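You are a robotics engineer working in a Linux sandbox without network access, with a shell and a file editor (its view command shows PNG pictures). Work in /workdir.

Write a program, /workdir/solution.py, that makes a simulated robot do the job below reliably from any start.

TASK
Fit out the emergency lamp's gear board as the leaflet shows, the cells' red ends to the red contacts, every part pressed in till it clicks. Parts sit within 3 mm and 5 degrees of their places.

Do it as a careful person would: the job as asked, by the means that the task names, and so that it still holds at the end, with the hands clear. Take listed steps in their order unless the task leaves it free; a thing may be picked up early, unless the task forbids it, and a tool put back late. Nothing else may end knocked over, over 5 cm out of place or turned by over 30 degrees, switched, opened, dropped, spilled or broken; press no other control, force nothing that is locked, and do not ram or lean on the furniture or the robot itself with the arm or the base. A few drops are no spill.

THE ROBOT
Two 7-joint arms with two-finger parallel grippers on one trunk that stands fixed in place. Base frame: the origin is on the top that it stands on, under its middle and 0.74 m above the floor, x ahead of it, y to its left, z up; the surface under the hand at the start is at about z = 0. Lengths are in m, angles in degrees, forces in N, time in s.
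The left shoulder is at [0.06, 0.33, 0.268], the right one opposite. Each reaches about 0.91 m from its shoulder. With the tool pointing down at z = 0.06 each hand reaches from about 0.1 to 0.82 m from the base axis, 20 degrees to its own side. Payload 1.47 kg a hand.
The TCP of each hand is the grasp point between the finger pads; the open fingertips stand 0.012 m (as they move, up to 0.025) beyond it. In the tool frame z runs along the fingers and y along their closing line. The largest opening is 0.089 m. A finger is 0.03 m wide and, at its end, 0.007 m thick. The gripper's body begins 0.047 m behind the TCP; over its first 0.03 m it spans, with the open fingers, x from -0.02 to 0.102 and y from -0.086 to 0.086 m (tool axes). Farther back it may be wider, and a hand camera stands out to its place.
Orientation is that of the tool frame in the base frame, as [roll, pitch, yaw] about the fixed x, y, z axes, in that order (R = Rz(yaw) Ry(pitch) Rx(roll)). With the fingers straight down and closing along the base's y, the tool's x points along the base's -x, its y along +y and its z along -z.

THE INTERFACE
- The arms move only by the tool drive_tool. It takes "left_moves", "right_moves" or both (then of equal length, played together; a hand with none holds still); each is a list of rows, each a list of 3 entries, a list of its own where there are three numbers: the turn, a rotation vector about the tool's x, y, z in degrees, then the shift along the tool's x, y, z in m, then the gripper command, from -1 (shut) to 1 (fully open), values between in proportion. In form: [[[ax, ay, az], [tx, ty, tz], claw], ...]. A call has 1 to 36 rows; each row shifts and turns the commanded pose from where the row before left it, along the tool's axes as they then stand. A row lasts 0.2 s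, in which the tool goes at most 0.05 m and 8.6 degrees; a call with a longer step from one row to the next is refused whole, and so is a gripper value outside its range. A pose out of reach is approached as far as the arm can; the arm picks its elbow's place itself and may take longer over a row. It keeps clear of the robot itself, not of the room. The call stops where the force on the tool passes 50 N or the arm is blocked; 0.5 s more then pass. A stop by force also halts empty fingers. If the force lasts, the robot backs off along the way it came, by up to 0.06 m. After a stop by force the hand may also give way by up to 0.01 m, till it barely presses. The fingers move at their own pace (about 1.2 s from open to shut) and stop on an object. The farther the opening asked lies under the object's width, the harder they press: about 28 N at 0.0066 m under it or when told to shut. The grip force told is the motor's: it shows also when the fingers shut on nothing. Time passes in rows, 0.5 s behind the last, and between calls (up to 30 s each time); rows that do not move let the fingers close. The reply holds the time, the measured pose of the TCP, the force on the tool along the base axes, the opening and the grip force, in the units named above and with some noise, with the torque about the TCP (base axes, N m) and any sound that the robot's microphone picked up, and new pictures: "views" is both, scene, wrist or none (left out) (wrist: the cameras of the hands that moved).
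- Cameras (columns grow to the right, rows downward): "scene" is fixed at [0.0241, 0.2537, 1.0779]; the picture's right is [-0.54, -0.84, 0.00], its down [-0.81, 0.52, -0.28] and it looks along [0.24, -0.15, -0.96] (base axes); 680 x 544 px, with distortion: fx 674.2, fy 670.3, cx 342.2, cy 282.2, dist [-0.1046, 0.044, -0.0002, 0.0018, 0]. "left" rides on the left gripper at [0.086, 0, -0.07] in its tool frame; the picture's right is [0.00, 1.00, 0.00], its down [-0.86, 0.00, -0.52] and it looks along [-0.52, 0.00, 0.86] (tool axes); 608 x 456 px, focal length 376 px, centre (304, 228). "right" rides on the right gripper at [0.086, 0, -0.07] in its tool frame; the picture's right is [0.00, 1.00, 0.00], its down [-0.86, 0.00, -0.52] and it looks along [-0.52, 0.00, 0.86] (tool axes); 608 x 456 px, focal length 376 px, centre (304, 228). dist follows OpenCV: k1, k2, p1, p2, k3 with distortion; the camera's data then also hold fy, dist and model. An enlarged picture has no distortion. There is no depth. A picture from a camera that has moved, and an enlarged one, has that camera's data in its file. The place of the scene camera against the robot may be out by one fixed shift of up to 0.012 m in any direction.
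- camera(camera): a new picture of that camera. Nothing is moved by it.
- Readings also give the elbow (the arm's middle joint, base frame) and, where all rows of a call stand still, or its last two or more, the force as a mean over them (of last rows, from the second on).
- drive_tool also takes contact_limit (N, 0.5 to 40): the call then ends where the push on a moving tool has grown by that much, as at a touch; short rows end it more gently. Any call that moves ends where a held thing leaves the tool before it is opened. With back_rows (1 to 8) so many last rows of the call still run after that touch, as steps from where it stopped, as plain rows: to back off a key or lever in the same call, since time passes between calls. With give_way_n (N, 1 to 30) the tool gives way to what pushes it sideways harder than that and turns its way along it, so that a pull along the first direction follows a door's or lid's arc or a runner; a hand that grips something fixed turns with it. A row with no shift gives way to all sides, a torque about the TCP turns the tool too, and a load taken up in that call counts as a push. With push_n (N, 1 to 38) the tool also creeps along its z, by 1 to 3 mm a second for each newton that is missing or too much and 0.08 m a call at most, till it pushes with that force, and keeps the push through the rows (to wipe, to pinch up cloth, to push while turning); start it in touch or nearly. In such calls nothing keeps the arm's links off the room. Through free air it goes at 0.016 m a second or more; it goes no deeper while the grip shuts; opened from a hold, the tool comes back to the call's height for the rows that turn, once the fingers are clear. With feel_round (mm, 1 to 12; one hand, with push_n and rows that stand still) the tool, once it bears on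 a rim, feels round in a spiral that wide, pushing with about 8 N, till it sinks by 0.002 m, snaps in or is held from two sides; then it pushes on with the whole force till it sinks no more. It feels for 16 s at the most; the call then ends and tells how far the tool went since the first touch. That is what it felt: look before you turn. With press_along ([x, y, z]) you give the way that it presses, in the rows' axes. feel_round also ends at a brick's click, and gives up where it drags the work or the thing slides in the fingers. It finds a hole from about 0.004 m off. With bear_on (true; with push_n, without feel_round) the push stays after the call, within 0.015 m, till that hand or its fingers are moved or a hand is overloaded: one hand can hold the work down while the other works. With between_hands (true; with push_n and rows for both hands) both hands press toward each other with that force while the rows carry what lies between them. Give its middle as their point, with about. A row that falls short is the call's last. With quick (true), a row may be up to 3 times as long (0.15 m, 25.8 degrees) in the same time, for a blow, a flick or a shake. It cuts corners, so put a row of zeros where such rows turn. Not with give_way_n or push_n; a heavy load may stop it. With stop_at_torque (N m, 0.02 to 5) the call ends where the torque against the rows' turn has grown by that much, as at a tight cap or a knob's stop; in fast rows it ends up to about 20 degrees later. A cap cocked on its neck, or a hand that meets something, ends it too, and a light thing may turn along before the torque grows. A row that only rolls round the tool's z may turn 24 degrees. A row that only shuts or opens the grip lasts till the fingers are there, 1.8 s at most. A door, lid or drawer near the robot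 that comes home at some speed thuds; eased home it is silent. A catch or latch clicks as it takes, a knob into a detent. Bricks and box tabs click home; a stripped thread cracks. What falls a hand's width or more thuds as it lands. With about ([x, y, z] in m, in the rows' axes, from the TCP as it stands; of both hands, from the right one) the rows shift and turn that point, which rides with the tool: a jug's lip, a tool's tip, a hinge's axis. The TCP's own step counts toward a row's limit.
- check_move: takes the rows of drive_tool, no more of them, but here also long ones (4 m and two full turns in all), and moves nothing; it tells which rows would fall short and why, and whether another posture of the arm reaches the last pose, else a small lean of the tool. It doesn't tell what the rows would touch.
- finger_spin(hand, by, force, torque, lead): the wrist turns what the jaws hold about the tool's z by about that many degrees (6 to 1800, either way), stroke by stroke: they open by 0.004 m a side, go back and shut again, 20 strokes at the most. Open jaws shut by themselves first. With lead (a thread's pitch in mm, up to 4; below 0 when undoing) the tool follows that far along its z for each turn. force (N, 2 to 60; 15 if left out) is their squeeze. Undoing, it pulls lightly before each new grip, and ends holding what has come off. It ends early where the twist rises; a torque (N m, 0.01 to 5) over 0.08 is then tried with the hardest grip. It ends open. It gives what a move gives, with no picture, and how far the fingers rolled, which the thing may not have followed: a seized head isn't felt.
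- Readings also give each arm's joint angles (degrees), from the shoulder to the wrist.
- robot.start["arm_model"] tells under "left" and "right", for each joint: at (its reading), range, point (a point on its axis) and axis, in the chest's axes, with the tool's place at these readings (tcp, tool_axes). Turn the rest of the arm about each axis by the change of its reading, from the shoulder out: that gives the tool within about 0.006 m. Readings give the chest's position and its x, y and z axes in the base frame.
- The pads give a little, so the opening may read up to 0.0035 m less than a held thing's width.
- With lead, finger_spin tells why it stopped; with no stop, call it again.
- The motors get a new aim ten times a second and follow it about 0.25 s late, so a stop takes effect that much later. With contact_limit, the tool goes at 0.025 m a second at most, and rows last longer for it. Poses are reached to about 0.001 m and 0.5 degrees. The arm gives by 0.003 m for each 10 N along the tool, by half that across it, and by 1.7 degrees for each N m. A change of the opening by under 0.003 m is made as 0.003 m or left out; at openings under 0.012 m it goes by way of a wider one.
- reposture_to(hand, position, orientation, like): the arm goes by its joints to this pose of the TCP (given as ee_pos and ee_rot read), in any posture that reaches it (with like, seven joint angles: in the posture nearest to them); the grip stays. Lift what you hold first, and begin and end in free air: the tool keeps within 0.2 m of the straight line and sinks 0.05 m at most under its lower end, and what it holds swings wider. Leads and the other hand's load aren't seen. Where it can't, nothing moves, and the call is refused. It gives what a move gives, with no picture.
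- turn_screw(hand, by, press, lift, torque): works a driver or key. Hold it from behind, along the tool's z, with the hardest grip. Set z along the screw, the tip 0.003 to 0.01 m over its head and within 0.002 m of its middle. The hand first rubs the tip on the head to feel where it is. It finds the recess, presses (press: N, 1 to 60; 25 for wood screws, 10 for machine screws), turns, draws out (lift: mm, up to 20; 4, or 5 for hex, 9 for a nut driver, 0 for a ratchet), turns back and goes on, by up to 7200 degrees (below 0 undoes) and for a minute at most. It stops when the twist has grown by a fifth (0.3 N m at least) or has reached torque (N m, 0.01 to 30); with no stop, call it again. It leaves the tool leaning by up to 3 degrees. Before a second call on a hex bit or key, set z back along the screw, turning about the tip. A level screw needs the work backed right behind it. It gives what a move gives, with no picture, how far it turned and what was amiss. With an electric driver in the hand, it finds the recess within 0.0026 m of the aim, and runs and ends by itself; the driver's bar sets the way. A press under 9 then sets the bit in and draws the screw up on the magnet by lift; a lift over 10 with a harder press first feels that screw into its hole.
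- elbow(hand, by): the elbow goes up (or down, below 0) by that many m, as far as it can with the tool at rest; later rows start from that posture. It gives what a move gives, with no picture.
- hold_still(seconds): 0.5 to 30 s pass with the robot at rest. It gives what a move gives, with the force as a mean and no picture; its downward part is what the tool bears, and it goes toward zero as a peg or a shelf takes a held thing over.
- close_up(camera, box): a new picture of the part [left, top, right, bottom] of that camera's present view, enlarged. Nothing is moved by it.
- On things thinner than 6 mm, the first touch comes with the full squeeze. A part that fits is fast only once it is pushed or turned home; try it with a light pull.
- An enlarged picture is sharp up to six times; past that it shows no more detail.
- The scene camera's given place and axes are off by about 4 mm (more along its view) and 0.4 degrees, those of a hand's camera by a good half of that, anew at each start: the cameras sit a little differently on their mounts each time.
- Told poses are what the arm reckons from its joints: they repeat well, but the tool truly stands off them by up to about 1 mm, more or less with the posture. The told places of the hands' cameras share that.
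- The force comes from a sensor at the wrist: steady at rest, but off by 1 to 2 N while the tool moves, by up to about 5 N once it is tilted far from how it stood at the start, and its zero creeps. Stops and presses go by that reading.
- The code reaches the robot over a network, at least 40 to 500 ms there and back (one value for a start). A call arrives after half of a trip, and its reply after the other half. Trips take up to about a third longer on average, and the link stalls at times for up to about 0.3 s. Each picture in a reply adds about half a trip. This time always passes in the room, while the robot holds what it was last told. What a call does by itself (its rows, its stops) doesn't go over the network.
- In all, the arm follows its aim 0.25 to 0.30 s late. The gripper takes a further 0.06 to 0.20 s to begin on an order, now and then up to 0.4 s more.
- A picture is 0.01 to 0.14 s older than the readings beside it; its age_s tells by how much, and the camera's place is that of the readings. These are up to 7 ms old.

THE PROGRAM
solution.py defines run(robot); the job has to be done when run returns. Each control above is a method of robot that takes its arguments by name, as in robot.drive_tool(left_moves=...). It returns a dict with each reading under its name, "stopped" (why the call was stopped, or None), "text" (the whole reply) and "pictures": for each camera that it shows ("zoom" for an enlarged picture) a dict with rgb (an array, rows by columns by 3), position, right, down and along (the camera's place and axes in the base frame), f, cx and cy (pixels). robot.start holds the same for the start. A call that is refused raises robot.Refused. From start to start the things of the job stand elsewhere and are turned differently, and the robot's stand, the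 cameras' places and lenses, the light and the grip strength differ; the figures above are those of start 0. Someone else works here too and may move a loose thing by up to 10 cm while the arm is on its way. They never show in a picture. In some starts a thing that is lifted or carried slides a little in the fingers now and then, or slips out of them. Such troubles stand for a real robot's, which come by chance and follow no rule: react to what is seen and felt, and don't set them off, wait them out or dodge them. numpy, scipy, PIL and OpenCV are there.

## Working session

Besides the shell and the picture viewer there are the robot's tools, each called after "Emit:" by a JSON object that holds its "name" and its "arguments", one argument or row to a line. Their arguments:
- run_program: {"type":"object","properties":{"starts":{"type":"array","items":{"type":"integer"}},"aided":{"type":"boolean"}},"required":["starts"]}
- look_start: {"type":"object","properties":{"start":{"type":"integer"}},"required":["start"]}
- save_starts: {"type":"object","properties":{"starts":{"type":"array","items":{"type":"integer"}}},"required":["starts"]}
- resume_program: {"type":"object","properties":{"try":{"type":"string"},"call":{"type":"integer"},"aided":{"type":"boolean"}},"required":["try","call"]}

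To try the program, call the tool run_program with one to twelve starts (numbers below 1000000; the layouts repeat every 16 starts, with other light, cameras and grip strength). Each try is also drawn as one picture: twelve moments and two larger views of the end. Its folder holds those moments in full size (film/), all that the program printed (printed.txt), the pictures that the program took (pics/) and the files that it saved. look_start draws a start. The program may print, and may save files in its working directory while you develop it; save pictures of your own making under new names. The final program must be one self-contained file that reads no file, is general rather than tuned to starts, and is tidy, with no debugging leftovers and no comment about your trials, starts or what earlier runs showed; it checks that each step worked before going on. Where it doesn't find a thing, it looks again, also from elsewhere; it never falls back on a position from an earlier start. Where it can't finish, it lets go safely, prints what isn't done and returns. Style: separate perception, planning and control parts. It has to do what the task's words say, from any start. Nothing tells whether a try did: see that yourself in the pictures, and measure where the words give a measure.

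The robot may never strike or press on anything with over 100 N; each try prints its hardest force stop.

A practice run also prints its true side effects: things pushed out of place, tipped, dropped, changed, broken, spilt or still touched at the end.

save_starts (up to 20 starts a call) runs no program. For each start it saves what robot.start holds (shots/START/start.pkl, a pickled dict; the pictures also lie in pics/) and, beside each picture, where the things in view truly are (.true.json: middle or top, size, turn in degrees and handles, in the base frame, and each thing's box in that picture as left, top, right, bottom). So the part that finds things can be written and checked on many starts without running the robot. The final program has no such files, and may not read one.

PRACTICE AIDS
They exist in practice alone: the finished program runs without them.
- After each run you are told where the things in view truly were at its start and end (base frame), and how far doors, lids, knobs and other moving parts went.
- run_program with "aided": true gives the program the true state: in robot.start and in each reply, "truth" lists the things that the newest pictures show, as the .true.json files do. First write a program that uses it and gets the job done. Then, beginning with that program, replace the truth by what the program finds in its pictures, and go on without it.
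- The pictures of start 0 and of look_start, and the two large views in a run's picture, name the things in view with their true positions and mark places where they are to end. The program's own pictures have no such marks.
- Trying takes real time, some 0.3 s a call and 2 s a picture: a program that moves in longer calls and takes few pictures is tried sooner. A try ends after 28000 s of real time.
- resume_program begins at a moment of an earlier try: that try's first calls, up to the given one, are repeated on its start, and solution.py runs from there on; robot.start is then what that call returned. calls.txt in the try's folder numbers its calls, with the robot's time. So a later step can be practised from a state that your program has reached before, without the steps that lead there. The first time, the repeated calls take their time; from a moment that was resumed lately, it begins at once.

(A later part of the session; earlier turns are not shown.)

```bash
cd /workdir; cat src/30_perception.py
```

```text
# =============================================================================
# Perception: pictures, fitting shapes to them, and finding things
# =============================================================================

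CAMERA_MOUNT = shift(0.086, 0.0, -0.07) @ turn("y", -31.1 * DEG) @ turn("z", 90 * DEG)
TABLE_TINT = np.array([0.495, 1.0, 0.77])
LEAST_TRUST = 0.4


def filled_patches(mask, least):
    """The convex outlines of the mask's patches that have at least so many pixels."""
    filled = np.zeros(mask.shape, np.uint8)
    for contour in cv2.findContours(mask.astype(np.uint8), cv2.RETR_EXTERNAL, cv2.CHAIN_APPROX_SIMPLE)[0]:
        if cv2.contourArea(contour) > least:
            cv2.fillConvexPoly(filled, cv2.convexHull(contour), 1)
    return filled > 0


def large_patches(mask, least):
    _, labels, stats, _ = cv2.connectedComponentsWithStats(mask.astype(np.uint8), connectivity=4)
    return mask & (stats[:, cv2.CC_STAT_AREA] > least)[labels]


class WhiteBalance:
    """Takes a camera's colour cast out, going by the table's green."""

    def __init__(self):
        self.tints, self.gains = np.empty((0, 3)), np.ones(3, np.float32)

    def take_in(self, rgb):
        pixels = cv2.blur(rgb, (5, 5))[::8, ::8].reshape(-1, 3) + 0.5
        tints = pixels / pixels[:, 1:2]
        table = (pixels[:, 1] > 30) & (np.abs(tints - TABLE_TINT) < [0.22, 1, 0.17]).all(1)
        self.tints = np.r_[self.tints, tints[table]][:50000]
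        if len(self.tints) > 200:
            self.gains = (TABLE_TINT / np.median(self.tints, 0)).astype(np.float32) ** 0.8


def colour_masks(image):
    """For each named colour, the pixels that may show it. The tray throws blue light on what stands in it."""
    hue, saturation, value = np.moveaxis(cv2.cvtColor(image / 255, cv2.COLOR_RGB2HSV), -1, 0)

    def tinted(low, high, least):
        return ((hue - low) % 360 < high - low) & (saturation > least) & (value > 0.06)

    green, blue = tinted(100, 195, 0.22), tinted(195, 242, 0.35)
    tray, neutral = filled_patches(blue, 4000), saturation < 0.27
    table_level, tray_level = (np.median(value[mask] if mask.any() else value) for mask in (green & ~tray, blue))
    level = np.where(tray, 0.5 * tray_level, table_level)
    mint = tinted(100, 133.5, 0.25) & (value > 0.9 * level) | tinted(100, 140, 0.35) & (value > 2 * level)
    return {
        "purple": tinted(243, 305, 0.22), "red": tinted(-50, 15, 0.38), "orange": tinted(15, 35, 0.28),
        "yellow": tinted(35, 64, 0.3), "green": green, "blue": blue,
        "mint": ndimage.binary_opening(mint, np.ones((3, 3))) | (green & tray),
        "white": neutral & (value > 1.15 * level), "grey": neutral & (value > 0.3 * level),
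        "black": neutral | (value < np.where(tray, 1.1, 0.65) * level),
    }


class View:
    """A hand camera's picture, the pose of the tool as it was taken, and which pixels are free to sight."""

    def __init__(self, picture, tcp, mount, gains):
        axes = np.transpose([picture[axis] for axis in ("right", "down", "along")])
        self.tool = make_pose(Rotation.from_matrix(axes @ CAMERA_MOUNT[:3, :3].T), tcp)
        self.remount(mount)
        self.focal, self.centre = picture["f"], np.array([picture["cx"], picture["cy"]]) - 0.5
        self.image = cv2.GaussianBlur(picture["rgb"].astype(np.float32), (0, 0), 0.7) * gains
        self.masks = colour_masks(self.image)
        self.free = np.ones(self.image.shape[:2], bool)

    def remount(self, mount):
        self.pose = self.tool @ mount
        self.eye = place_of(self.pose)

    def depth(self, points):
        return (points - self.eye) @ self.pose[:3, 2]

    def project(self, points):
        local = (points - self.eye) @ self.pose[:3, :3]
        return self.centre + self.focal * local[..., :2] / np.maximum(local[..., 2:], 0.005)

    def on_level(self, pixels, height):
        """Where the rays of these pixels meet a level plane."""
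        rays = (pixels - self.centre) / self.focal @ self.pose[:3, :2].T + self.pose[:3, 2]
        return self.eye + rays * ((height - self.eye[2]) / np.minimum(rays[..., 2], -0.01))[..., None]

    def read(self, mask, pixels):
        """The mask's value at the pixels; outside the picture it is zero."""
        limit = np.array(mask.shape[::-1]) - 1
        inside = ((pixels > 1) & (pixels < limit - 1)).all(-1)
        index = np.rint(np.clip(pixels, 0, limit)).astype(int)
        return mask[index[..., 1], index[..., 0]] * inside

    def shows(self, points):
        return self.read(self.free, self.project(points))

    def share_shown(self, thing):
        """The share of the thing that lies in the free part of the picture."""
        return self.shows(apply(thing.pose, thing.kind.shape.spots[:, 0])).mean()

    def gap_shown(self, first, second):
        """How far apart two poses of a thing look, in metres across the line of sight."""
        pixels = norm(self.project(first.corners) - self.project(second.corners)).mean()
        return pixels * self.depth(first.place) / self.focal

    def outline(self, solids, pose, margin=2):
        """The pixels that the solids cover."""
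        mask = np.zeros(self.free.shape, np.uint8)
        for solid in solids:
            corners = apply(pose, solid.corners)
            if self.depth(corners).min() > 0.005:
                cv2.fillConvexPoly(mask, cv2.convexHull(np.rint(self.project(corners)).astype(np.int32)), 1)
        return cv2.dilate(mask, np.ones((2 * margin + 1,) * 2, np.uint8)) > 0

    def block_where(self, hidden):
        """Blocks the pixels whose point just over the table is hidden, as the given function tells."""
        height, width = self.free.shape
        grid = np.stack(np.meshgrid(np.arange(1.5, width, 4), np.arange(1.5, height, 4)), -1)
        mask = hidden(self.eye, self.on_level(grid, 0.015).reshape(-1, 3)).reshape(grid.shape[:2])
        self.free &= cv2.resize(mask.astype(np.uint8), (width, height), interpolation=cv2.INTER_NEAREST) == 0


@dataclass(eq=False)
class Thing:
    """Something of a known kind at a pose; trust tells how well pictures bore it out, from 0 to 1."""
    kind: Kind
    pose: np.ndarray
    trust: float = 0.0

    @property
    def place(self):
        return place_of(self.pose)

    @property
    def corners(self):
        return apply(self.pose, self.kind.shape.corners)

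    @property
    def stands_upright(self):
        return tilt_of(levelled(self)) < 10 * DEG and not self.is_perched

    @property
    def is_perched(self):
        """Whether it lies on the board or on other things, not flat on the table or in the tray."""
        return self.corners[:, 2].min() > 8 * MM or np.abs(levelled(self)[2, :3]).max() < np.cos(10 * DEG)

    def distance(self, points):
        return self.kind.shape.distance(apply(inverse(self.pose), points))

    def overlaps(self, other):
        return min(self.distance(other.place), other.distance(self.place)) < 3 * MM


def levelled(thing):
    """A round part that lies on its side, rolled so that one of its axes is level."""
    axis = thing.kind.round_about
    if axis is None or abs(thing.pose[2, axis]) > 0.7:
        return thing.pose
    return thing.pose @ turn("xyz"[axis], np.arctan2(-thing.pose[2, (axis + 1) % 3], thing.pose[2, (axis + 2) % 3]))


def upright_over(goal, thing):
    """The goal, turned so that the thing gets there with the least turning."""
    kind = thing.kind
    if kind.round_about is None:
        return min(goal @ kind.alike, key=lambda pose: gap_between(pose, thing.pose)[1])
    least, _ = Rotation.align_vectors(goal[:3, kind.round_about], thing.pose[:3, kind.round_about])
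    return make_pose(least * rotation_of(thing.pose), place_of(goal))


def on_silhouette(edges, eye):
    """Which edge samples lie between a face turned to the eye and one turned away."""
    sight = eye[..., None, :] - edges[:, 0]
    return ((sight * edges[:, 2]).sum(-1) > 0) != ((sight * edges[:, 3]).sum(-1) > 0)


def visible_edges(view, shape, pose, others):
    """Indices of the shape's edge samples that should show as a change of colour."""
    eye = apply(inverse(pose), view.eye)
    points = apply(pose, shape.edges[:, 0])
    broad = shape.edge_breadths > 2.5 * view.depth(points) / view.focal
    normals = shape.edge_print_normals
    edge_on = np.abs((unit(eye - shape.edges[:, 0]) * normals).sum(-1)) < 0.2 * norm(normals)
    index = np.flatnonzero(on_silhouette(shape.edges, eye) & view.shows(points) & broad & ~edge_on)
    beside = shape.edges[index, 0] + 0.25 * MM * shape.edge_outward[index]
    entries = np.array([solid.entry(eye, beside) for solid in shape.solids])
    entries[shape.edge_owner[index], np.arange(len(index))] = np.inf
    behind = np.array([solid.colour for solid in shape.solids])[entries.argmin(0)]
    lead = (1 - entries.min(0)) * norm(beside - eye)
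    index = index[np.isinf(lead) | ((lead < 1.5 * MM) & (behind != shape.edge_colours[index]))]
    for other in others:
        into = inverse(other.pose)
        eye, ends = apply(into, view.eye), apply(into, points[index])
        in_line = norm(np.cross(eye, unit(ends - eye))) < other.kind.shape.radius + 1 * MM
        if in_line.any():
            entries = np.array([solid.entry(eye, ends, inset=-0.7 * MM) for solid in other.kind.shape.bodies])
            index = index[entries.min(0) > 1]
    return index


def find_edges(view, shape, pose, index, reach):
    """Searches across each edge sample, so many metres either way, for where its piece's colour ends.

    Gives the points, the outward directions in the picture, the pixels found and which of them are sound.
    """
    edges = shape.edges[index]
    points = apply(pose, edges[:, 0])
    pixels = view.project(points)
    along = unit(view.project(apply(pose, edges[:, 0] + 1e-4 * edges[:, 1])) - pixels)
    outward = view.project(apply(pose, edges[:, 0] + 1e-4 * shape.edge_outward[index])) - pixels
    across = along[:, ::-1] * [-1, 1]
    across *= np.sign((across * outward).sum(-1))[:, None]

    span = max(reach * view.focal / np.median(view.depth(points)), 2.0)
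    offsets = np.arange(-np.ceil(span) - 1.5, np.ceil(span) + 1.6, 0.5)
    line = pixels[:, None] + offsets[:, None] * across[:, None]
    profile = sum(cv2.remap(view.image, (line + side * along[:, None]).astype(np.float32), None, cv2.INTER_LINEAR,
                            borderMode=cv2.BORDER_REPLICATE) for side in (-1, 0, 1)) / 3

    shade, darkening = shape.edge_shades[index, None], shape.edge_darkenings[index, None]
    brightness = (profile * shade).sum(-1)
    level = 130 * norm(profile - brightness[..., None] * shade) / (norm(profile) + 35) - darkening * brightness

    rise = ndimage.maximum_filter1d(level[:, 3:] - level[:, :-3], 5)[:, 1:-1]
    offsets = (offsets[3:] + offsets[:-3])[1:-1] / 2
    change = norm(profile[:, 3:] - profile[:, :-3])
    peaks = (change[:, 1:-1] >= change[:, 2:]) & (change[:, 1:-1] >= change[:, :-2])
    blends_in = shape.edge_colours[index, None] == TRAY_COLOUR
    rise = peaks * (rise + change[:, 1:-1] * np.where(blends_in, 0.7, 0.1 * (rise > 0)))
    rows, best = np.arange(len(index)), np.argmax(rise * np.exp(-0.5 * (offsets / (0.8 * span)) ** 2), 1)
    before, peak, after = (change[rows, best + k] for k in range(3))
    fine = np.clip(0.25 * (before - after) / np.minimum(before - 2 * peak + after, -1e-6), -0.5, 0.5)
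    found = pixels + (offsets[best] + fine)[:, None] * across
    return points, across, found, (rise[rows, best] > 4) & view.read(view.free, found)


def edge_misfit(view, shape, pose, index, reach):
    """For each edge sample: how far off the picture's edge lies, the doubt in that, and its rate of change.

    The rate is with the pose, and with the swelling that glare and blur give to prints and to bodies.
    """
    points, across, found, sound = find_edges(view, shape, pose, index, reach)
    pixel = view.depth(points) / view.focal
    misfit = np.where(sound, ((found - view.project(points)) * across).sum(-1) * pixel, np.inf)
    sideways = across @ view.pose[:3, :2].T
    normal = sideways - (((points - view.eye) * sideways).sum(-1) / view.depth(points))[:, None] * view.pose[:3, 2]
    faces = shape.edges[index, 2:]
    sight = unit(apply(inverse(pose), view.eye) - shape.edges[index, 0])
    sliver = ((faces * sight[:, None]).sum(-1) * (norm(faces) > 2.5 * MM)).max(1).clip(min=0)
    doubt = np.hypot(0.4 * pixel, 0.12 * MM) + 0.6 * sliver * (sliver < 1 * MM + 2 * pixel)
    printed = shape.edge_print_normals[index].any(1)
    return misfit, doubt, np.c_[normal, np.cross(points - place_of(pose), normal), printed, ~printed]


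def agreement(view, thing, others=()):
    """The share of the thing's edges that the picture bears out; its long sides can't make up for its ends."""
    shape = thing.kind.shape
    index = visible_edges(view, shape, thing.pose, others)
    if len(index) < 10:
        return 0.0
    misfit, doubt, _ = edge_misfit(view, shape, thing.pose, index, 1 * MM)
    borne_out = np.abs(misfit) < 3 * doubt
    counted = np.where(~borne_out & (shape.edge_colours[index] == TRAY_COLOUR), 0.5, 1.0)
    crosswise = np.abs(shape.edges[index, 1, 0]) < 0.7
    at_ends = (borne_out[crosswise].sum() + 2) / (counted[crosswise].sum() + 2)
    return min(borne_out.sum() / max(counted.sum(), 20), 0.15 + 1.4 * at_ends)


def fit(views, thing, leeway, reach, others=(), axes=np.eye(3)):
    """The thing with its pose fitted to the edges in the views.

    Leeway is the doubt in the given pose, along and about the axes; reach is how far edges are sought at first.
    """
    shape, pose, frame = thing.kind.shape, thing.pose.copy(), block_diag(axes, axes, np.eye(2))
    leeway = np.r_[leeway, 0.1 * MM, 0.06 * MM]
    for stage, span in enumerate(np.geomspace(reach, 0.7 * MM, 7)):
        if stage % 3 == 0:
            seen = [(view, visible_edges(view, shape, pose, others)) for view in views]
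        rows = [edge_misfit(view, shape, pose, index, span) for view, index in seen if len(index)]
        if not rows:
            break
        misfit, doubt, rate = (np.concatenate(column) for column in zip(*rows))
        misfit, doubt, rate = (column[np.isfinite(misfit)] for column in (misfit, doubt, rate @ frame))
        drift = np.r_[place_of(pose) - thing.place,
                      Rotation.from_matrix(pose[:3, :3] @ thing.pose[:3, :3].T).as_rotvec(), 0, 0] @ frame
        step = np.zeros(8)
        for _ in range(4):
            scale = np.maximum(doubt, 0.25 * span)
            weight = 1 / (scale ** 2 + (misfit - rate @ step) ** 2) / 8
            hold = 1 / (np.square(leeway) + (drift + step) ** 2 / 6)
            step = np.linalg.solve(rate.T * weight @ rate + np.diag(hold), rate.T * weight @ misfit - hold * drift)
        step = frame @ step
        pose = make_pose(Rotation.from_rotvec(step[3:6]) * rotation_of(pose), place_of(pose) + step[:3])
    fitted = Thing(thing.kind, pose)
    fitted.trust = agreement(views[-1], fitted, others)
    return fitted


def leeway(sideways, upward, tilt, spin):
    return np.array([sideways * MM, sideways * MM, upward * MM, tilt * DEG, tilt * DEG, spin * DEG])


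def resting_leeway(kind):
    """The doubt in a rough pose; a cell may lie aslant on the rack's pegs."""
    return leeway(5, 0.3, 0.3, 10) if kind.is_board else leeway(5, 3, 6 if kind is CELL else 2, 10)


def calibrated(sightings):
    """The camera's true place on the tool and the board's true pose, from (view, board) pairs from several sides.

    Gives None if the sightings can't be reconciled.
    """
    board = sightings[-1][1]
    level = shift(*board.place[:2]) @ turn("z", heading_of(board.pose))
    in_camera = [inverse(view.pose) @ fit([view], seen, leeway(4, 4, 1, 1), 3 * MM).pose for view, seen in sightings]

    def errors(values):
        mount = CAMERA_MOUNT @ step_pose(values[:6])
        into_board = inverse(level @ step_pose(values[6:]))
        misses = [pose_step(into_board @ view.tool @ mount @ seen) / leeway(0.4, 0.5, 0.15, 0.1)
                  for (view, _), seen in zip(sightings, in_camera)]
        return np.concatenate(misses + [values / np.r_[leeway(2.5, 2.5, 0.3, 0.3), leeway(20, 0.2, 0.1, 10)]])

    solution = least_squares(errors, np.zeros(12), x_scale=MM, loss="soft_l1")
    note("calibration", np.abs(solution.fun).max().round(1), solution.fun.round(1)[-12:])
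    if np.abs(solution.fun).max() > 8:
        return None
    return CAMERA_MOUNT @ step_pose(solution.x[:6]), replace(board, pose=level @ step_pose(solution.x[6:]))


def board_in(view, board, others):
    """The board fitted from its last pose or, if the view hardly bears that out, from a pose near it; else None."""
    for radius, angle in zip([0] + [7 * MM] * 6, circle(6)[[0, 0, 3, 1, 4, 2, 5]]):
        start = replace(board, pose=shift(radius * np.cos(angle), radius * np.sin(angle)) @ board.pose)
        seen = fit([view], start, leeway(2, 0.3, 0.2, 1), 4 * MM, others)
        if seen.trust > 0.65:
            return fit([view], seen, leeway(2, 0.3, 0.2, 1), 2 * MM, others) if radius else seen
        note("board off", round(seen.trust, 2))
    return None


def slid_along(thing):
    """Poses that have the thing farther along its length, where its sides would fit as well."""
    steps = np.arange(4 * MM, thing.kind.shape.size[0] / 4 + 2 * MM, 4 * MM)
    return list(thing.pose @ shift(np.r_[-steps, steps]))


def refit(view, thing, doubt, others=(), other_poses=(), axes=np.eye(3)):
    """The thing fitted from its pose or, if the view hardly bears that out, from the best of some others."""
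    seen = fit([view], thing, doubt, 2.5 * MM, others, axes)
    note("refit", round(seen.trust, 2), diff(thing.pose, seen.pose))
    if seen.trust < 0.85:
        rivals = [fit([view], replace(thing, pose=pose), 2.5 * doubt, 2.5 * MM, others, axes)
                  for pose in [*other_poses, *slid_along(thing)]]
        rival = max(rivals, key=lambda rival: rival.trust)
        note("rival", round(rival.trust, 2), diff(thing.pose, rival.pose), round(view.gap_shown(seen, rival) / MM, 1))
        if rival.trust > max(seen.trust + (0.12 if view.gap_shown(seen, rival) > 1.3 * MM else 0.3), 0.5):
            return rival
    return seen


def part_in(view, thing, others):
    """A part whose pose is nearly known, as a close view shows it."""
    return refit(view, thing, leeway(1, 0.7, 1.5, 2), others)


def load_in(view, load):
    """The held part, in the tool frame, as the view shows it; it may have slid or swung between the pads."""
    pads = view.tool @ shift(z=20 * MM)
    slid = [pads @ shift(along * MM, 0, down * MM) @ turn("y", pitch * DEG) @ shift(z=-20 * MM) @ load.pose
            for along, down, pitch in itertools.product((-4, 0, 4), (0, 4, 8), (-12, 0, 12))]
    doubt = np.array([0.6 * MM, 0.4 * MM, 0.6 * MM, 0.5 * DEG, 2 * DEG, 0.5 * DEG])
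    seen = refit(view, replace(load, pose=view.tool @ load.pose), doubt, other_poses=slid, axes=view.tool[:3, :3])
    return replace(seen, pose=inverse(view.tool) @ seen.pose) if seen.trust > 0.5 else load


def between_pads(seen, planned):
    """A part's pose in the tool frame once the pads have centred and squared it."""
    pitch = Rotation.from_matrix(seen[:3, :3] @ planned[:3, :3].T).as_rotvec()[1]
    pose = turn("y", pitch) @ planned
    pose[:3, 3] = seen[0, 3], 0.0, seen[2, 3]
    return pose


def facing_areas(view, spots, poses):
    """For each pose and spot, the cosine under which the view sees it; zero if turned away."""
    sight = unit(apply(inverse(poses), view.eye)[:, None] - spots[:, 0])
    return np.maximum((sight * spots[:, 1]).sum(-1), 0)


def colour_match(view, kind, poses, masks):
    """For each pose: how far the picture has the kind's colours inside its outline, and others round it."""
    shape = kind.shape
    every = max(len(shape.spots) // 800, 1)
    spots, colours = shape.spots[::every], shape.spot_colours[::every]
    pixels = view.project(apply(poses, spots[:, 0]))
    facing = facing_areas(view, spots, poses)
    areas = facing * view.read(view.free, pixels)
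    score, total = 0.0, 1e-9
    for colour in set(colours) & set(masks):
        own = colours == colour
        area = areas[:, own].sum(1) + 1e-9
        score += (areas[:, own] * view.read(masks[colour], pixels[:, own])).sum(1) / np.sqrt(area)
        total += np.sqrt(area)
    score *= np.minimum(areas.sum(1) / facing.sum(1) / 0.6, 1) / total
    body = shape.solids[0].colour
    if body in (TRAY_COLOUR, "black") or kind.is_board:
        return score
    index = np.flatnonzero(shape.edge_owner == 0)[::3]
    edges = shape.edges[index]
    ring = view.project(apply(poses, edges[:, 0] + 3 * MM * shape.edge_outward[index]))
    counted = on_silhouette(edges, apply(inverse(poses), view.eye)) & view.read(view.free, ring)
    return score * (1 - (counted & view.read(masks[body], ring)).sum(1) / np.maximum(counted.sum(1), 1))


def guess_poses(view, kind, rest, colour, centre, area):
    """Poses at all headings that put the kind's patch of this colour on a blob of about its size."""
    shape = kind.shape
    count, floor = 72 if kind.is_board else 24, kind.floor
    poses = turn("z", circle(count)) @ rest
    poses[:, :3, 3] = view.on_level(centre, floor + shape.size[2] / 2)
    poses[:, 2, 3] = floor - apply(rest, shape.corners)[:, 2].min() * (not kind.is_board)
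    black_tops = (shape.spot_colours == "black") & (shape.spots[:, 1] @ rest[2, :3] > 0.9)
    spots = shape.spots[(shape.spot_colours == colour) | (black_tops & (colour == "grey"))]
    facing = facing_areas(view, spots, poses) + 1e-9
    middle = (apply(poses, spots[:, 0]) * facing[..., None]).sum(1) / facing.sum(1)[:, None]
    poses[:, :3, 3] += view.on_level(np.tile(centre, (count, 1)), middle[:, 2]) - middle
    ratio = area * (view.depth(middle) / view.focal) ** 2 / (facing.sum(1) * shape.spot_area)
    return poses[(ratio > 0.35) & (ratio < 3.5)]


def best_guess(view, kind, poses, masks):
    """The pose that matches the colours best, improved by a short random search."""
    random = np.random.default_rng(0)
    scales = [[4 * MM], [4 * MM], [min(3 * MM / kind.shape.radius, 0.15)]]
    scores = colour_match(view, kind, poses, masks)
    for spread in (1.0, 0.6, 0.3):
        if scores.max() < 0.3:
            break
        best = poses[scores.argmax()]
        x, y, spin = random.normal(size=(3, 40)) * spread * scales
        poses = shift(best[0, 3] + x, best[1, 3] + y) @ turn("z", spin) @ shift(-best[0, 3], -best[1, 3]) @ best
        poses[0] = best
        scores = colour_match(view, kind, poses, masks)
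    return poses[scores.argmax()], scores.max()


def blobs(mask):
    """Middle and area of each patch in a mask."""
    closed = cv2.morphologyEx(mask.astype(np.uint8), cv2.MORPH_CLOSE, np.ones((3, 3), np.uint8))
    _, _, stats, centres = cv2.connectedComponentsWithStats(closed)
    return [(centre, area) for centre, area in zip(centres[1:], stats[1:, cv2.CC_STAT_AREA]) if area >= 20]


def judged(view, thing, masks, others):
    """A thing fitted from a rough pose, with its trust lowered by as much as its colours fail to show."""
    kind = thing.kind
    seen = fit([view], thing, resting_leeway(kind), 3 * MM, others)
    if kind in (CELL, CLAMP_BAR) and 0.15 < seen.trust < 0.8:
        rivals = [fit([view], Thing(kind, pose), resting_leeway(kind), 3 * MM, others) for pose in slid_along(seen)]
        seen = max([seen] + rivals, key=lambda rival: rival.trust)
    return replace(seen, trust=seen.trust * colour_match(view, kind, seen.pose[None], masks)[0])


def explain_blob(view, kind, rest, colour, centre, area, masks, others):
    """The ways in which a thing of this kind, resting in this way, accounts for a blob."""
    poses = guess_poses(view, kind, rest, colour, centre, area)
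    pose, match = best_guess(view, kind, poses, masks) if len(poses) else (None, 0)
    if match < 0.5:
        return []
    nearly_square = kind.round_about is None and kind.shape.size[0] < 1.3 * kind.shape.size[1]
    poses = [pose, pose @ turn("z", np.pi / 2)] if nearly_square else [pose]
    return [judged(view, Thing(kind, pose), masks, others) for pose in poses]


def detect(view, kinds, others=(), expected=(), wanted=lambda place: True, tipped=()):
    """The things of these kinds in a view, apart from the others that are known to be there.

    Expected things are tried where they were last seen. The tipped kinds are also sought on their sides.
    """
    unexplained, found = view.free.copy(), []
    for other in others:
        unexplained &= ~view.outline(other.kind.shape.solids[2 * other.kind.is_board:], other.pose)
    candidates = [judged(view, thing, view.masks, others) for thing in expected]
    while kinds:
        masks = {colour: mask & unexplained for colour, mask in view.masks.items()}
        seeds = {colour: blobs(masks[colour]) for kind in kinds for colour in kind.seeds}
        for kind in kinds:
            for rest, colour in itertools.product(kind.rests if kind in tipped else kind.rests[:1], kind.seeds):
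                for centre, area in seeds[colour]:
                    if wanted(view.on_level(centre, 0.015)):
                        candidates += explain_blob(view, kind, rest, colour, centre, area, masks, others)
        known = len(found)
        for thing in sorted(candidates, key=lambda thing: -thing.trust):
            if thing.trust > LEAST_TRUST and not any(thing.overlaps(other) for other in found):
                found.append(thing)
                unexplained &= ~view.outline(thing.kind.shape.solids, thing.pose)
        # Cells that touch make one blob, so what is left of it is tried again.
        kinds, candidates = {thing.kind for thing in found[known:]} & {CELL}, []
    return found
```

```bash
cd /workdir; cat src/45_planner.py
```

```text
FULL_OPENING, SHUT = 0.0888, 0.0
RELEASE_GAP = 5 * MM
CARRY_HEIGHT = 0.068   # of the lowest point of the hand and its load
TRANSIT_FLOOR = 0.050  # nothing on the bench is higher
OPEN_FINGERS = finger_balls(FULL_OPENING)
LEANS = np.arange(-30, 61, 15) * DEG
SIDLING_LEANS = np.array([-38, -30, 30, 38, 45, 52, 60]) * DEG


class Setback(Exception):
    """A step went wrong in a way that another try may put right."""


class NoWay(Setback):
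    """No route was found, or the arm would not take it."""


@dataclass(eq=False)
class Grasp:
    thing: Thing
    hold: np.ndarray  # the tool's pose in the part's frame
    width: float
    lean: float
    cost: float

    def __post_init__(self):
        self.pose = self.thing.pose @ self.hold

    @property
    def load(self):
        return replace(self.thing, pose=inverse(self.hold))


@dataclass(eq=False)
class Transfer:
    """How an arm takes a part to a goal, with the postures from which it goes down at either end."""
    arm: "Arm"
    grasp: Grasp
    entry: np.ndarray  # where the hand comes down before it slides to the grasp
    opening: float
    goal: np.ndarray
    over_part: np.ndarray
    over_goal: np.ndarray
    cost: float
    to_seat: bool = False


@dataclass(frozen=True)
class Approach:
    """How the hand gets to a grasp."""
    gaps: tuple = (14 * MM, 8 * MM)  # by how much its fingers may be opened beyond the part's width
    jostling: bool = False           # it may brush other loose parts
    sidling: bool = False            # it leans away from an arm's foot and slides in from that side
    tight: bool = False              # it takes a wedged part by whatever corner stands out
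    by_end: bool = False             # it takes a long part by one end and lets the other hang down


APPROACHES = (Approach(), Approach(jostling=True), Approach((8 * MM,), sidling=True),
              Approach((FULL_OPENING,), sidling=True), Approach((8 * MM, 4 * MM), jostling=True, tight=True))


@lru_cache(maxsize=64)
def finger_points(opening):
    """Points all over the fingers, without their links."""
    solids = finger_solids(opening)
    return np.vstack([np.r_[solid.corners, solid.edges(4 * MM)[:, 0], solid.spots(6 * MM)[:, 0]]
                      for solid in solids[:3] + solids[4:7]])


@lru_cache(maxsize=None)
def bearing_points(kind, axis):
    """The points of a part on which pads that close along this axis can bear."""
    body = kind.shape.solids[0].corners
    on_line = kind.round_about not in (None, axis)
    return np.array(list(itertools.product(*(
        [0.0] if k == axis or on_line and k != kind.round_about
        else np.arange(body[:, k].min() + 1 * MM, body[:, k].max(), (1 if on_line else 2) * MM) for k in range(3)))))


def grip_heights(thing, up, tight):
    """Heights of the fingertips over the part's lowest side, the best first."""
    kind = thing.kind
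    lowest = kind.grip_height if up[2] > 0 or kind.round_about == 0 else 2.5 * MM
    if kind.round_about == 0:
        return [lowest + more * MM for more in ((0, 2, 3, 4) if tight else (0, 2) if thing.is_perched else (0,))]
    if tight:
        return list(np.arange(lowest, abs(kind.shape.size @ up) - 3.5 * MM, 2 * MM))
    return [lowest, lowest + 5 * MM, lowest + 10 * MM] if up[2] < 1 or thing.is_perched else [lowest]


def grasps_of(thing, leans=LEANS, offsets=np.linspace(-1, 1, 9), spin_step=30 * DEG, tight=False):
    """The ways to pinch a part from above, with the fingertips clear of what it stands on."""
    kind, size = thing.kind, thing.kind.shape.size
    roll = inverse(thing.pose) @ levelled(thing)
    upward = (thing.pose @ roll)[2, :3]
    top = np.abs(upward).argmax()
    up = np.eye(3)[top] * np.sign(upward[top])
    heights = grip_heights(thing, up, tight)
    spins = turn("z", np.arange(0, 89 * DEG, spin_step)) if kind.round_about == top else [roll]
    for axis in (k for k in range(3) if k != top and size[k] < 0.07):
        points, tip = bearing_points(kind, axis), tip_reach(size[axis])
        farthest = max(0.35 * size[3 - top - axis], 13 * MM)
        closings, awkward = np.outer((1, -1), np.eye(3)[axis]), axis != 1 and kind.round_about != top
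        for closing, lean, offset, height in itertools.product(closings, leans, offsets, heights):
            ahead = np.cross(up, closing)
            low_corner = max(FINGER_WIDTH / 2 * abs(np.sin(lean)) - kind.let_go_at / 2, 0)
            tips = ahead * offset * farthest + up * (height + low_corner - size[top] / 2)
            plumb = make_pose(Rotation.from_matrix(np.transpose([ahead, closing, -up])), tips)
            hold = plumb @ turn("y", lean) @ shift(z=-tip)
            x, _, z = apply(inverse(hold), points).T
            borne = ((np.abs(x) < FINGER_WIDTH / 2) & (z < tip - 1.5 * MM)).sum()
            if borne >= (4 if tight or kind.round_about == top else 8):
                cost = abs(lean) / (15 * DEG) + 1.2 * abs(offset) + 12 / min(borne, 24)
                cost += 2 * awkward + heights.index(height)
                yield from (Grasp(thing, spin @ hold, size[axis], lean, cost) for spin in spins)


def load_balls(load):
    """Balls round a part that is given in the tool frame."""
    size = load.kind.shape.size
    radius = norm(np.sort(size)[:2]) / 2
    end = np.eye(3)[size.argmax()] * max(size.max() / 2 - 0.6 * radius, 0)
    return capsule_balls(apply(load.pose, end), apply(load.pose, -end), radius)


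def hand_balls(opening, load=None):
    return np.vstack([finger_balls(opening), load_balls(load)]) if load else finger_balls(opening)


def at_carry_height(tool, opening, load=None):
    points = np.vstack([finger_points(opening)] + ([apply(load.pose, load.kind.shape.corners)] if load else []))
    return raised(tool, CARRY_HEIGHT - apply(tool, points)[:, 2].min())


def entry_for(tool, sidling):
    """Where a hand comes down before it slides to its grasp between the pads' planes."""
    way = tool[:3, 2] * [-1, -1, 0] if sidling else [0, 0, 1] - tool[2, 1] * tool[:3, 1]
    return shift(*unit(way) * 25 * MM) @ tool


def looking_at(target, distance, heading, lean):
    """The tool pose from which the camera has the target a little above the middle of its picture."""
    tool = hand_pose((0, 0, 0), heading, lean)
    return shift(*(target - apply(tool @ CAMERA_MOUNT, unit([0, -0.1, 1]) * distance))) @ tool


SEARCH_VIEWS = np.array([looking_at(np.array([x, y, 0]), 0.33, heading, 20 * DEG)
                         for x in np.arange(0.1, 0.55, 0.1) for y in np.arange(-0.5, 0.65, 0.1)
                         for heading in circle(8)])


def discomfort(joints):
    """How far postures are from those that the arm keeps to by itself."""
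    bent = np.abs(joints) / DEG
    return bent[:, 2] / 200 + bent[:, 4] / 60 + np.maximum(bent[:, 6] - 135, 0) / 30


def joint_travel(first, second):
    return norm((first - second) * [1, 1, 0.7, 1, 0.5, 0.5, 0.3])


class Planner:
    """Chooses grasps, postures, viewpoints and routes that keep clear of the room and of the robot."""

    def __init__(self, bench, arms, scene_camera):
        self.bench, self.arms = bench, arms
        self.fixed_balls = np.vstack([TRUNK_BALLS, np.r_[scene_camera, 0.09]])
        self.collars = [FOOT_COLLAR.moved(shift(*arm.chain.shoulder[:2])) for arm in arms]
        self.random = np.random.default_rng(0)
        self.failed_grasps, self.view_uses = [], np.zeros(len(SEARCH_VIEWS))
        self.parked = {}
        for arm in arms:
            outward = np.sign(arm.chain.shoulder[1])
            joints = arm.chain.postures(hand_pose(arm.chain.shoulder + [0.22, 0.04 * outward, 0.26], 0.0))
            self.parked[arm] = joints[discomfort(joints).argmin()]

    def other(self, arm):
        return self.arms[1 - self.arms.index(arm)]

    def robot_balls(self, looking):
        """All of the robot that can get in the way of this arm's camera."""
        rows = [TRUNK_BALLS]
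        for arm in self.arms:
            centres, radii, links = arm.chain.balls(arm.joints, finger_balls(arm.width))
            rows.append(np.c_[centres, radii][(links < 6) | (arm is not looking)])
        return np.vstack(rows)

    def room(self, arm, joints, extra, hand_floor=TRANSIT_FLOOR, other_joints=None):
        """For each posture, the room to spare at the bench, the walls, the leaflet, the trunk, the other arm,
        the arm itself, and the postures that it has refused.
        """
        centres, radii, links = arm.chain.balls(joints, extra)
        moving, other = links > 1, self.other(arm)
        other_balls = other.chain.balls(self.parked[other] if other_joints is None else other_joints, OPEN_FINGERS)

        def gap(chosen, distances):
            return (distances.reshape(len(joints), -1) - radii[chosen]).min(1)

        def gap_to_balls(chosen, other_centres, other_radii):
            return gap(chosen, (cdist(centres[:, chosen].reshape(-1, 3), other_centres) - other_radii).min(1))

        first, second = np.nonzero(links[:, None] - links > np.where(links[:, None] == 7, 1, 2))
        apart = norm(centres[:, first] - centres[:, second]) - radii[second] - np.where(links[first] == 7, 0.022, 0.005)
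        from_refused = joint_travel(joints[:, None], np.reshape(arm.refused, (-1, 7))).min(1, initial=np.pi)
        return np.c_[gap(moving, centres[:, moving, 2] - np.where(links[moving] < 7, TRANSIT_FLOOR, hand_floor)),
                     gap(moving, (self.bench.walls - centres[:, moving, :2]).min(-1)) - 0.03,
                     gap(moving, self.bench.leaflet.distance(centres[:, moving])) - 0.012,
                     gap_to_balls(moving, self.fixed_balls[:, :3], self.fixed_balls[:, 3]) - 0.005,
                     gap_to_balls(moving, *other_balls[:2]) - 0.022,
                     gap(first, apart),
                     0.1 * (from_refused - 12 * DEG)]

    def posture(self, arm, tool, extra, down_to=None, spare=0.0):
        """The best posture for a pose, with so much room to spare, and its cost; or None.

        The arm must be free to go down from there to another pose.
        """
        lowest, floor = (tool, TRANSIT_FLOOR) if down_to is None else (down_to, -1.0)
        found = arm.chain.postures(lowest)
        found = found[discomfort(found).argsort()[:48:2]]
        rounds = [(found[:1], 0), (found[1:], 0)]
        if arm.is_near(tool):
            present, reached = arm.chain.followed(arm.joints[None], lowest)
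            rounds.insert(0, (present[reached], -1.5))
        best = None, np.inf
        for lower, bonus in rounds:
            if len(lower) and discomfort(lower).min() + bonus < best[1] - 0.05:
                upper, reached = arm.chain.followed(lower, tool)
                high, low = self.room(arm, upper, extra), self.room(arm, lower, extra, hand_floor=floor)
                room = np.minimum(high, low)[:, 1:].min(1)
                cost = discomfort(lower) + bonus + np.maximum(0.025 - room, 0) * 60 + np.maximum(0.005 - room, 0) * 400
                cost[~reached | (room < spare) | (low[:, 0] < 0)] = np.inf
                best = min(best, (upper[cost.argmin()], cost.min()), key=lambda choice: choice[1])
        return best if np.isfinite(best[1]) else None

    def hand_fits(self, tool, opening, ignored=(), foot_gap=6.5 * MM, gap=1.2 * MM):
        """Whether the hand at this pose keeps off the table, the things on it and the arms' feet."""
        tips, body = apply(tool, finger_points(opening)), apply(tool, HAND_BALLS[:, :3])
        if tips[:, 2].min() < 1 * MM or (body[:, 2] - HAND_BALLS[:, 3]).min() < 14 * MM:
            return False
        if min(collar.distance(tips).min() for collar in self.collars) < foot_gap:
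            return False
        low = body[:, 2] - HAND_BALLS[:, 3] < TRANSIT_FLOOR
        return self.bench.is_clear(tips, gap, ignored) and all(
            self.bench.is_clear(centre[None], radius, ignored) for centre, radius in zip(body[low], HAND_BALLS[low, 3]))

    def work_posture(self, arm, tool, opening, load=None, sidling=False):
        """The posture at carry height from which the arm goes down to this pose, and its cost, or None."""
        over = at_carry_height(entry_for(tool, sidling), opening, load)
        return self.posture(arm, over, hand_balls(opening, load), down_to=tool, spare=-6 * MM * sidling)

    def posture_over(self, arm, tool):
        """The posture from which the arm can lower its load to this pose and let go of it there."""
        posture = self.work_posture(arm, tool, arm.width + RELEASE_GAP, arm.load)
        if not posture:
            raise Setback("it can't be brought there as it is held")
        return posture[0]

    def resting_place(self, arm):
        """A pose on bare table for the part that the arm holds and the posture over it; failing that, straight down."""
        held, options = arm.held, []
        pose = make_pose(squaring(levelled(held)) * rotation_of(held.pose), (0, 0, 0))
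        pose = raised(pose, -apply(pose, held.kind.shape.corners)[:, 2].min())
        for spot, heading in itertools.product(self.bench.free_spots(held.kind.shape.radius + 25 * MM), circle(8)):
            goal = shift(*spot) @ turn("z", heading) @ pose
            posture = self.work_posture(arm, goal @ inverse(arm.load.pose), arm.width, arm.load)
            if posture:
                options.append((posture[1] + joint_travel(arm.joints, posture[0]), goal, posture[0]))
        below = raised(held.pose, -apply(held.pose, held.kind.shape.corners)[:, 2].min())
        return min(options, key=lambda option: option[0], default=(0, below, arm.joints))[1:]

    def press_posture(self, arm, top):
        """An arm, a pose that has its shut fingertips on this point, and the posture over it; the nearest first."""
        options = [(2 * (presser is not arm) + abs(lean) / 8 + abs(spin) / 90, presser, lean * DEG, spin * DEG)
                   for presser in self.arms for lean in (0, 15, -15, 30) for spin in range(-150, 181, 30)]
        best, choice = np.inf, None
        for cost, presser, lean, spin in sorted(options, key=lambda option: option[0]):
            from_low_corner = shift(np.sign(lean) * FINGER_WIDTH / 2, 0, -tip_reach(SHUT))
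            tool = hand_pose(top, heading_of(arm.aim) + spin, lean) @ from_low_corner
            pushing = shift(*presser.chain.downward(tool, 14 * MM)) @ tool
            posture = (cost + 1 < best and self.hand_fits(raised(tool, 1 * MM), SHUT)
                       and self.posture(presser, at_carry_height(tool, SHUT), hand_balls(SHUT), down_to=pushing))
            if posture and cost + posture[1] < best:
                best, choice = cost + posture[1], (presser, tool, posture[0])
        if choice is None:
            raise Setback("no hand gets at its top")
        return choice

    def views_round(self, arm, target, distance):
        """Postures that look at a target from three sides, in the order in which the wrist passes them."""
        found = [self.posture(arm, looking_at(target, distance, heading, 10 * DEG), OPEN_FINGERS, spare=8 * MM)
                 for heading in circle(18)]
        way = -np.sign(arm.joints[6] or 1)
        postures = sorted((posture[0] for posture in found if posture), key=lambda joints: way * joints[6])
        return [postures[k * len(postures) // 6] for k in (1, 3, 5)] if len(postures) >= 3 else postures

    def search_view(self, interest):
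        """The arm and the posture from which a camera sees most of what is of interest, or None."""
        x, y, depth = np.moveaxis(apply(inverse(SEARCH_VIEWS @ CAMERA_MOUNT), SEARCH_GRID), -1, 0)
        seen = (depth < SHARP_RANGE) & (np.abs(x) < 0.75 * depth) & (y > -0.55 * depth) & (y < 0.12 * depth)
        gains = seen @ interest / (1 + self.view_uses)
        choices = []
        for index in np.argsort(-gains):
            for arm in self.arms:
                posture = self.posture(arm, SEARCH_VIEWS[index], OPEN_FINGERS, spare=8 * MM)
                if posture:
                    effort = posture[1] + joint_travel(arm.joints, posture[0]) + 2 * self.other(arm).at_work
                    choices.append((gains[index] / (8 + effort), index, arm, posture[0]))
            if len(choices) >= 10:
                break
        if not choices:
            return None
        _, index, arm, joints = max(choices, key=lambda choice: choice[0])
        self.view_uses[index] += 1
        return arm, joints

    def route(self, arm, goal):
        """Postures that lead the arm to the goal, nowhere with less room than at either end or than is ample."""
        start, extra = arm.joints, hand_balls(arm.width, arm.load)

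        def room(joints):
            return self.room(arm, joints, extra, other_joints=self.other(arm).joints)

        def free(first, second):
            count = 2 + int(joint_travel(first, second) / (2 * DEG))
            return (room(np.linspace(first, second, count)) > least).all()

        least = np.minimum(room(np.array([start, goal])).min(0) - 3 * MM, [0.0, 0.01, 0.02, 0.02, 0.02, 0.015, 0.0])
        if free(start, goal):
            return [goal]
        count = 300
        shares = self.random.uniform(-0.3, 1.3, (count, 2)).clip(0, 1)[:, [0, 0, 0, 0, 0, 0, 1]]
        detours = self.random.normal(size=(count, 7)) * self.random.uniform(3, 35, (count, 1)) * DEG
        detours[:, 5] = detours[:, 5] / 3 - detours[:, 1] - detours[:, 3]
        nodes = (start + shares * (goal - start) + detours).clip(*(arm.chain.limits + [8 * DEG, -8 * DEG]).T)
        nodes = np.vstack([start, goal, nodes[(room(nodes) > least + 5 * MM).all(1)][:90]])
        lengths, checked = joint_travel(nodes[:, None], nodes) + 0.15, set()
        while True:
            before = dijkstra(lengths, indices=1, return_predecessors=True)[1]
            if before[0] < 0:
                raise NoWay(f"no free way for the {arm.side} arm")
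            path = [0]
            while path[-1] != 1:
                path.append(before[path[-1]])
            for first, second in zip(path, path[1:]):
                if (first, second) not in checked and not free(nodes[first], nodes[second]):
                    lengths[first, second] = lengths[second, first] = 0
                    break
                checked.add((first, second))
            else:
                return list(nodes[path[1:]])


class TransferSearch:
    """Looks for the best way to bring a part to its seat, straight or by way of a new grasp."""

    def __init__(self, planner, seat):
        self.planner, self.bench, self.kind = planner, planner.bench, seat.kind
        self.seat_poses = raised(self.bench.board.pose @ seat.pose, seat.kind.let_go_at) @ seat.kind.alike
        self.known = {}

    def best(self, things, may_detour):
        """The best transfer of any of these parts, or None. The later approaches are last resorts."""
        for approach in APPROACHES:
            grasps = self._grasps(things, approach)
            direct = self._cheapest(self._to_seat(grasps), approach)
            if direct and (direct.cost < 6 or not may_detour):
                return replace(direct, to_seat=True)
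            grasps = [grasp for grasp in grasps if self._once(self._opening, grasp.pose, grasp, approach)]
            detour = self._cheapest(self._to_table(grasps), approach) if grasps else None
            if direct or detour:
                return detour if not direct or detour and detour.cost < direct.cost else replace(direct, to_seat=True)
        return None

    def turning_over(self, bar):
        """A transfer that takes the bar off its posts and stands it on end, leaning so that it falls on its back."""
        length, width, _ = bar.kind.shape.size
        ends, places, options = inverse(bar.pose) @ squared(bar.pose) @ bar.kind.alike, self._free_places(), []
        for end, lean in itertools.product(ends, LEANS[LEANS != 0]):
            over_end = (-length / 2, 0, 4 * MM + 9 * MM * np.cos(lean) ** 2)
            grasp = Grasp(bar, end @ hand_pose(over_end, np.pi * (lean < 0), lean), width, lean, 0)
            part = hand_pose((0, 0, 0), 0.0, lean - np.sign(lean) * 108 * DEG) @ grasp.load.pose
            part = raised(part, -apply(part, bar.kind.shape.corners)[:, 2].min())
            options.append((np.cos(lean), grasp, [place @ part for place in places]))
        return self._cheapest(options, Approach(jostling=True, by_end=True))

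    def _free_places(self):
        spots = self.bench.free_spots(self.kind.shape.radius + 25 * MM)
        return [shift(*spot) @ turn("z", heading) for spot in spots for heading in circle(12)]

    def _grasps(self, things, approach):
        """The grasps of these parts, dearer where the part is in doubt or the grasp has failed before."""
        sampling = dict(leans=SIDLING_LEANS, spin_step=10 * DEG) if approach.sidling else {}
        if approach.tight:
            sampling = dict(offsets=np.linspace(-1.8, 1.8, 19), spin_step=15 * DEG, tight=True)
        grasps = [grasp for thing in things for grasp in grasps_of(thing, **sampling)]
        for grasp in grasps:
            failures = sum(np.all(np.less(gap_between(grasp.pose, pose), (5 * MM, 10 * DEG)))
                           for pose in self.planner.failed_grasps)
            grasp.cost += 2 * (1 - grasp.thing.trust) + 3 * failures
        return grasps

    def _to_seat(self, grasps):
        return [(grasp.cost, grasp, self.seat_poses) for grasp in grasps if tilt_of(levelled(grasp.thing)) < 35 * DEG]

    def _onward_cost(self, pose):
        """What it would cost to bring the part to its seat from this pose on the table."""
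        grasps = [grasp for grasp in grasps_of(Thing(self.kind, pose), [0.0], [0, 1]) if grasp.cost < 2]
        onward = self._cheapest(self._to_seat(grasps), Approach(jostling=True))
        return min(onward.cost, 5) if onward else 5

    def _to_table(self, grasps):
        """Ways to set a part down on bare table, turned toward upright; it may topple the last few degrees."""
        kind, places, options = self.kind, self._free_places(), []
        is_round = kind.round_about == 2
        onward = [0 if is_round else self._onward_cost(raised(place, kind.shape.size[2] / 2)) for place in places]
        nearly_quarter = (60 if is_round else 78) * DEG
        for grasp, swing in itertools.product(grasps, (0, np.pi / 2, -np.pi / 2, nearly_quarter, -nearly_quarter)):
            if not LEANS[0] - 4 * DEG < grasp.lean + swing < LEANS[-1] + 4 * DEG:
                continue
            resting = hand_pose((0, 0, 0), 0.0, grasp.lean + np.sign(swing) * np.pi / 2) @ inverse(grasp.hold)
            tool = hand_pose((0, 0, 0), 0.0, grasp.lean + swing)
            part, quarters_left = tool @ inverse(grasp.hold), round(tilt_of(resting) / (np.pi / 2))
            bottom = apply(part, kind.shape.corners)[:, 2].min()
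            lowest = min(bottom, apply(tool, finger_points(grasp.width))[:, 2].min() - 2 * MM)
            cost = grasp.cost + (bottom - lowest) / (2 * MM) + (0 < abs(swing) < np.pi / 2) + 12 * quarters_left
            part = shift(-part[0, 3], -part[1, 3], -lowest) @ part
            part = part if quarters_left else turn("z", -heading_of(resting)) @ part
            options += [(cost + later, grasp, [place @ part]) for place, later in zip(places, onward)]
        return options

    def _once(self, function, tool, *arguments):
        key = (function, tool.round(4).tobytes(), *arguments)
            self.known[key] = function(tool, *arguments)

    def _opening(self, tool, grasp, approach):
        ignored = self.bench.loose + [grasp.thing] if approach.jostling else [grasp.thing]
        gap = (0.3 if approach.tight else 1.2) * MM
        if not self.planner.hand_fits(tool, grasp.width, ignored, 0.5 * MM, gap):
            return None
        poses = (tool, entry_for(tool, approach.sidling))[:1 + approach.sidling]
        return next((opening for opening in np.minimum(grasp.width + np.array(approach.gaps), FULL_OPENING)
                     if all(self.planner.hand_fits(pose, opening, ignored, gap=gap) for pose in poses)), None)

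    def _posture(self, tool, arm, opening, load, sidling):
        return self.planner.work_posture(arm, tool, opening, load, sidling)

    def _cheapest(self, options, approach):
        """Among the cheapest workable options of (cost, grasp, goals), the one that suits an arm best."""
        best, limit = None, np.inf
        for cost, grasp, goals in sorted(options, key=lambda option: option[0]):
            if cost > limit:
                break
            opening = self._once(self._opening, grasp.pose, grasp, approach)
            hanging = grasp.load if approach.by_end else None
            for arm in self.planner.arms if opening else ():
                over_part = self._once(self._posture, grasp.pose, arm, opening, None, approach.sidling)
                for goal in goals if over_part else ():
                    tool, release = goal @ grasp.hold, grasp.width + RELEASE_GAP
                    over_goal = self._once(self._posture, tool, arm, release, hanging, False)
                    if over_goal and self._once(self.planner.hand_fits, tool, release, (grasp.thing,)):
                        way = joint_travel(arm.joints, over_part[0]) + joint_travel(over_part[0], over_goal[0])
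                        total = cost + over_part[1] + over_goal[1] + 0.3 * way + (opening < grasp.width + 10 * MM)
                        limit = min(limit, max(cost + 0.2, total - 2))
                        if best is None or total < best.cost:
                            best = Transfer(arm, grasp, entry_for(grasp.pose, approach.sidling), opening, goal,
                                            over_part[0], over_goal[0], total)
        return best
```

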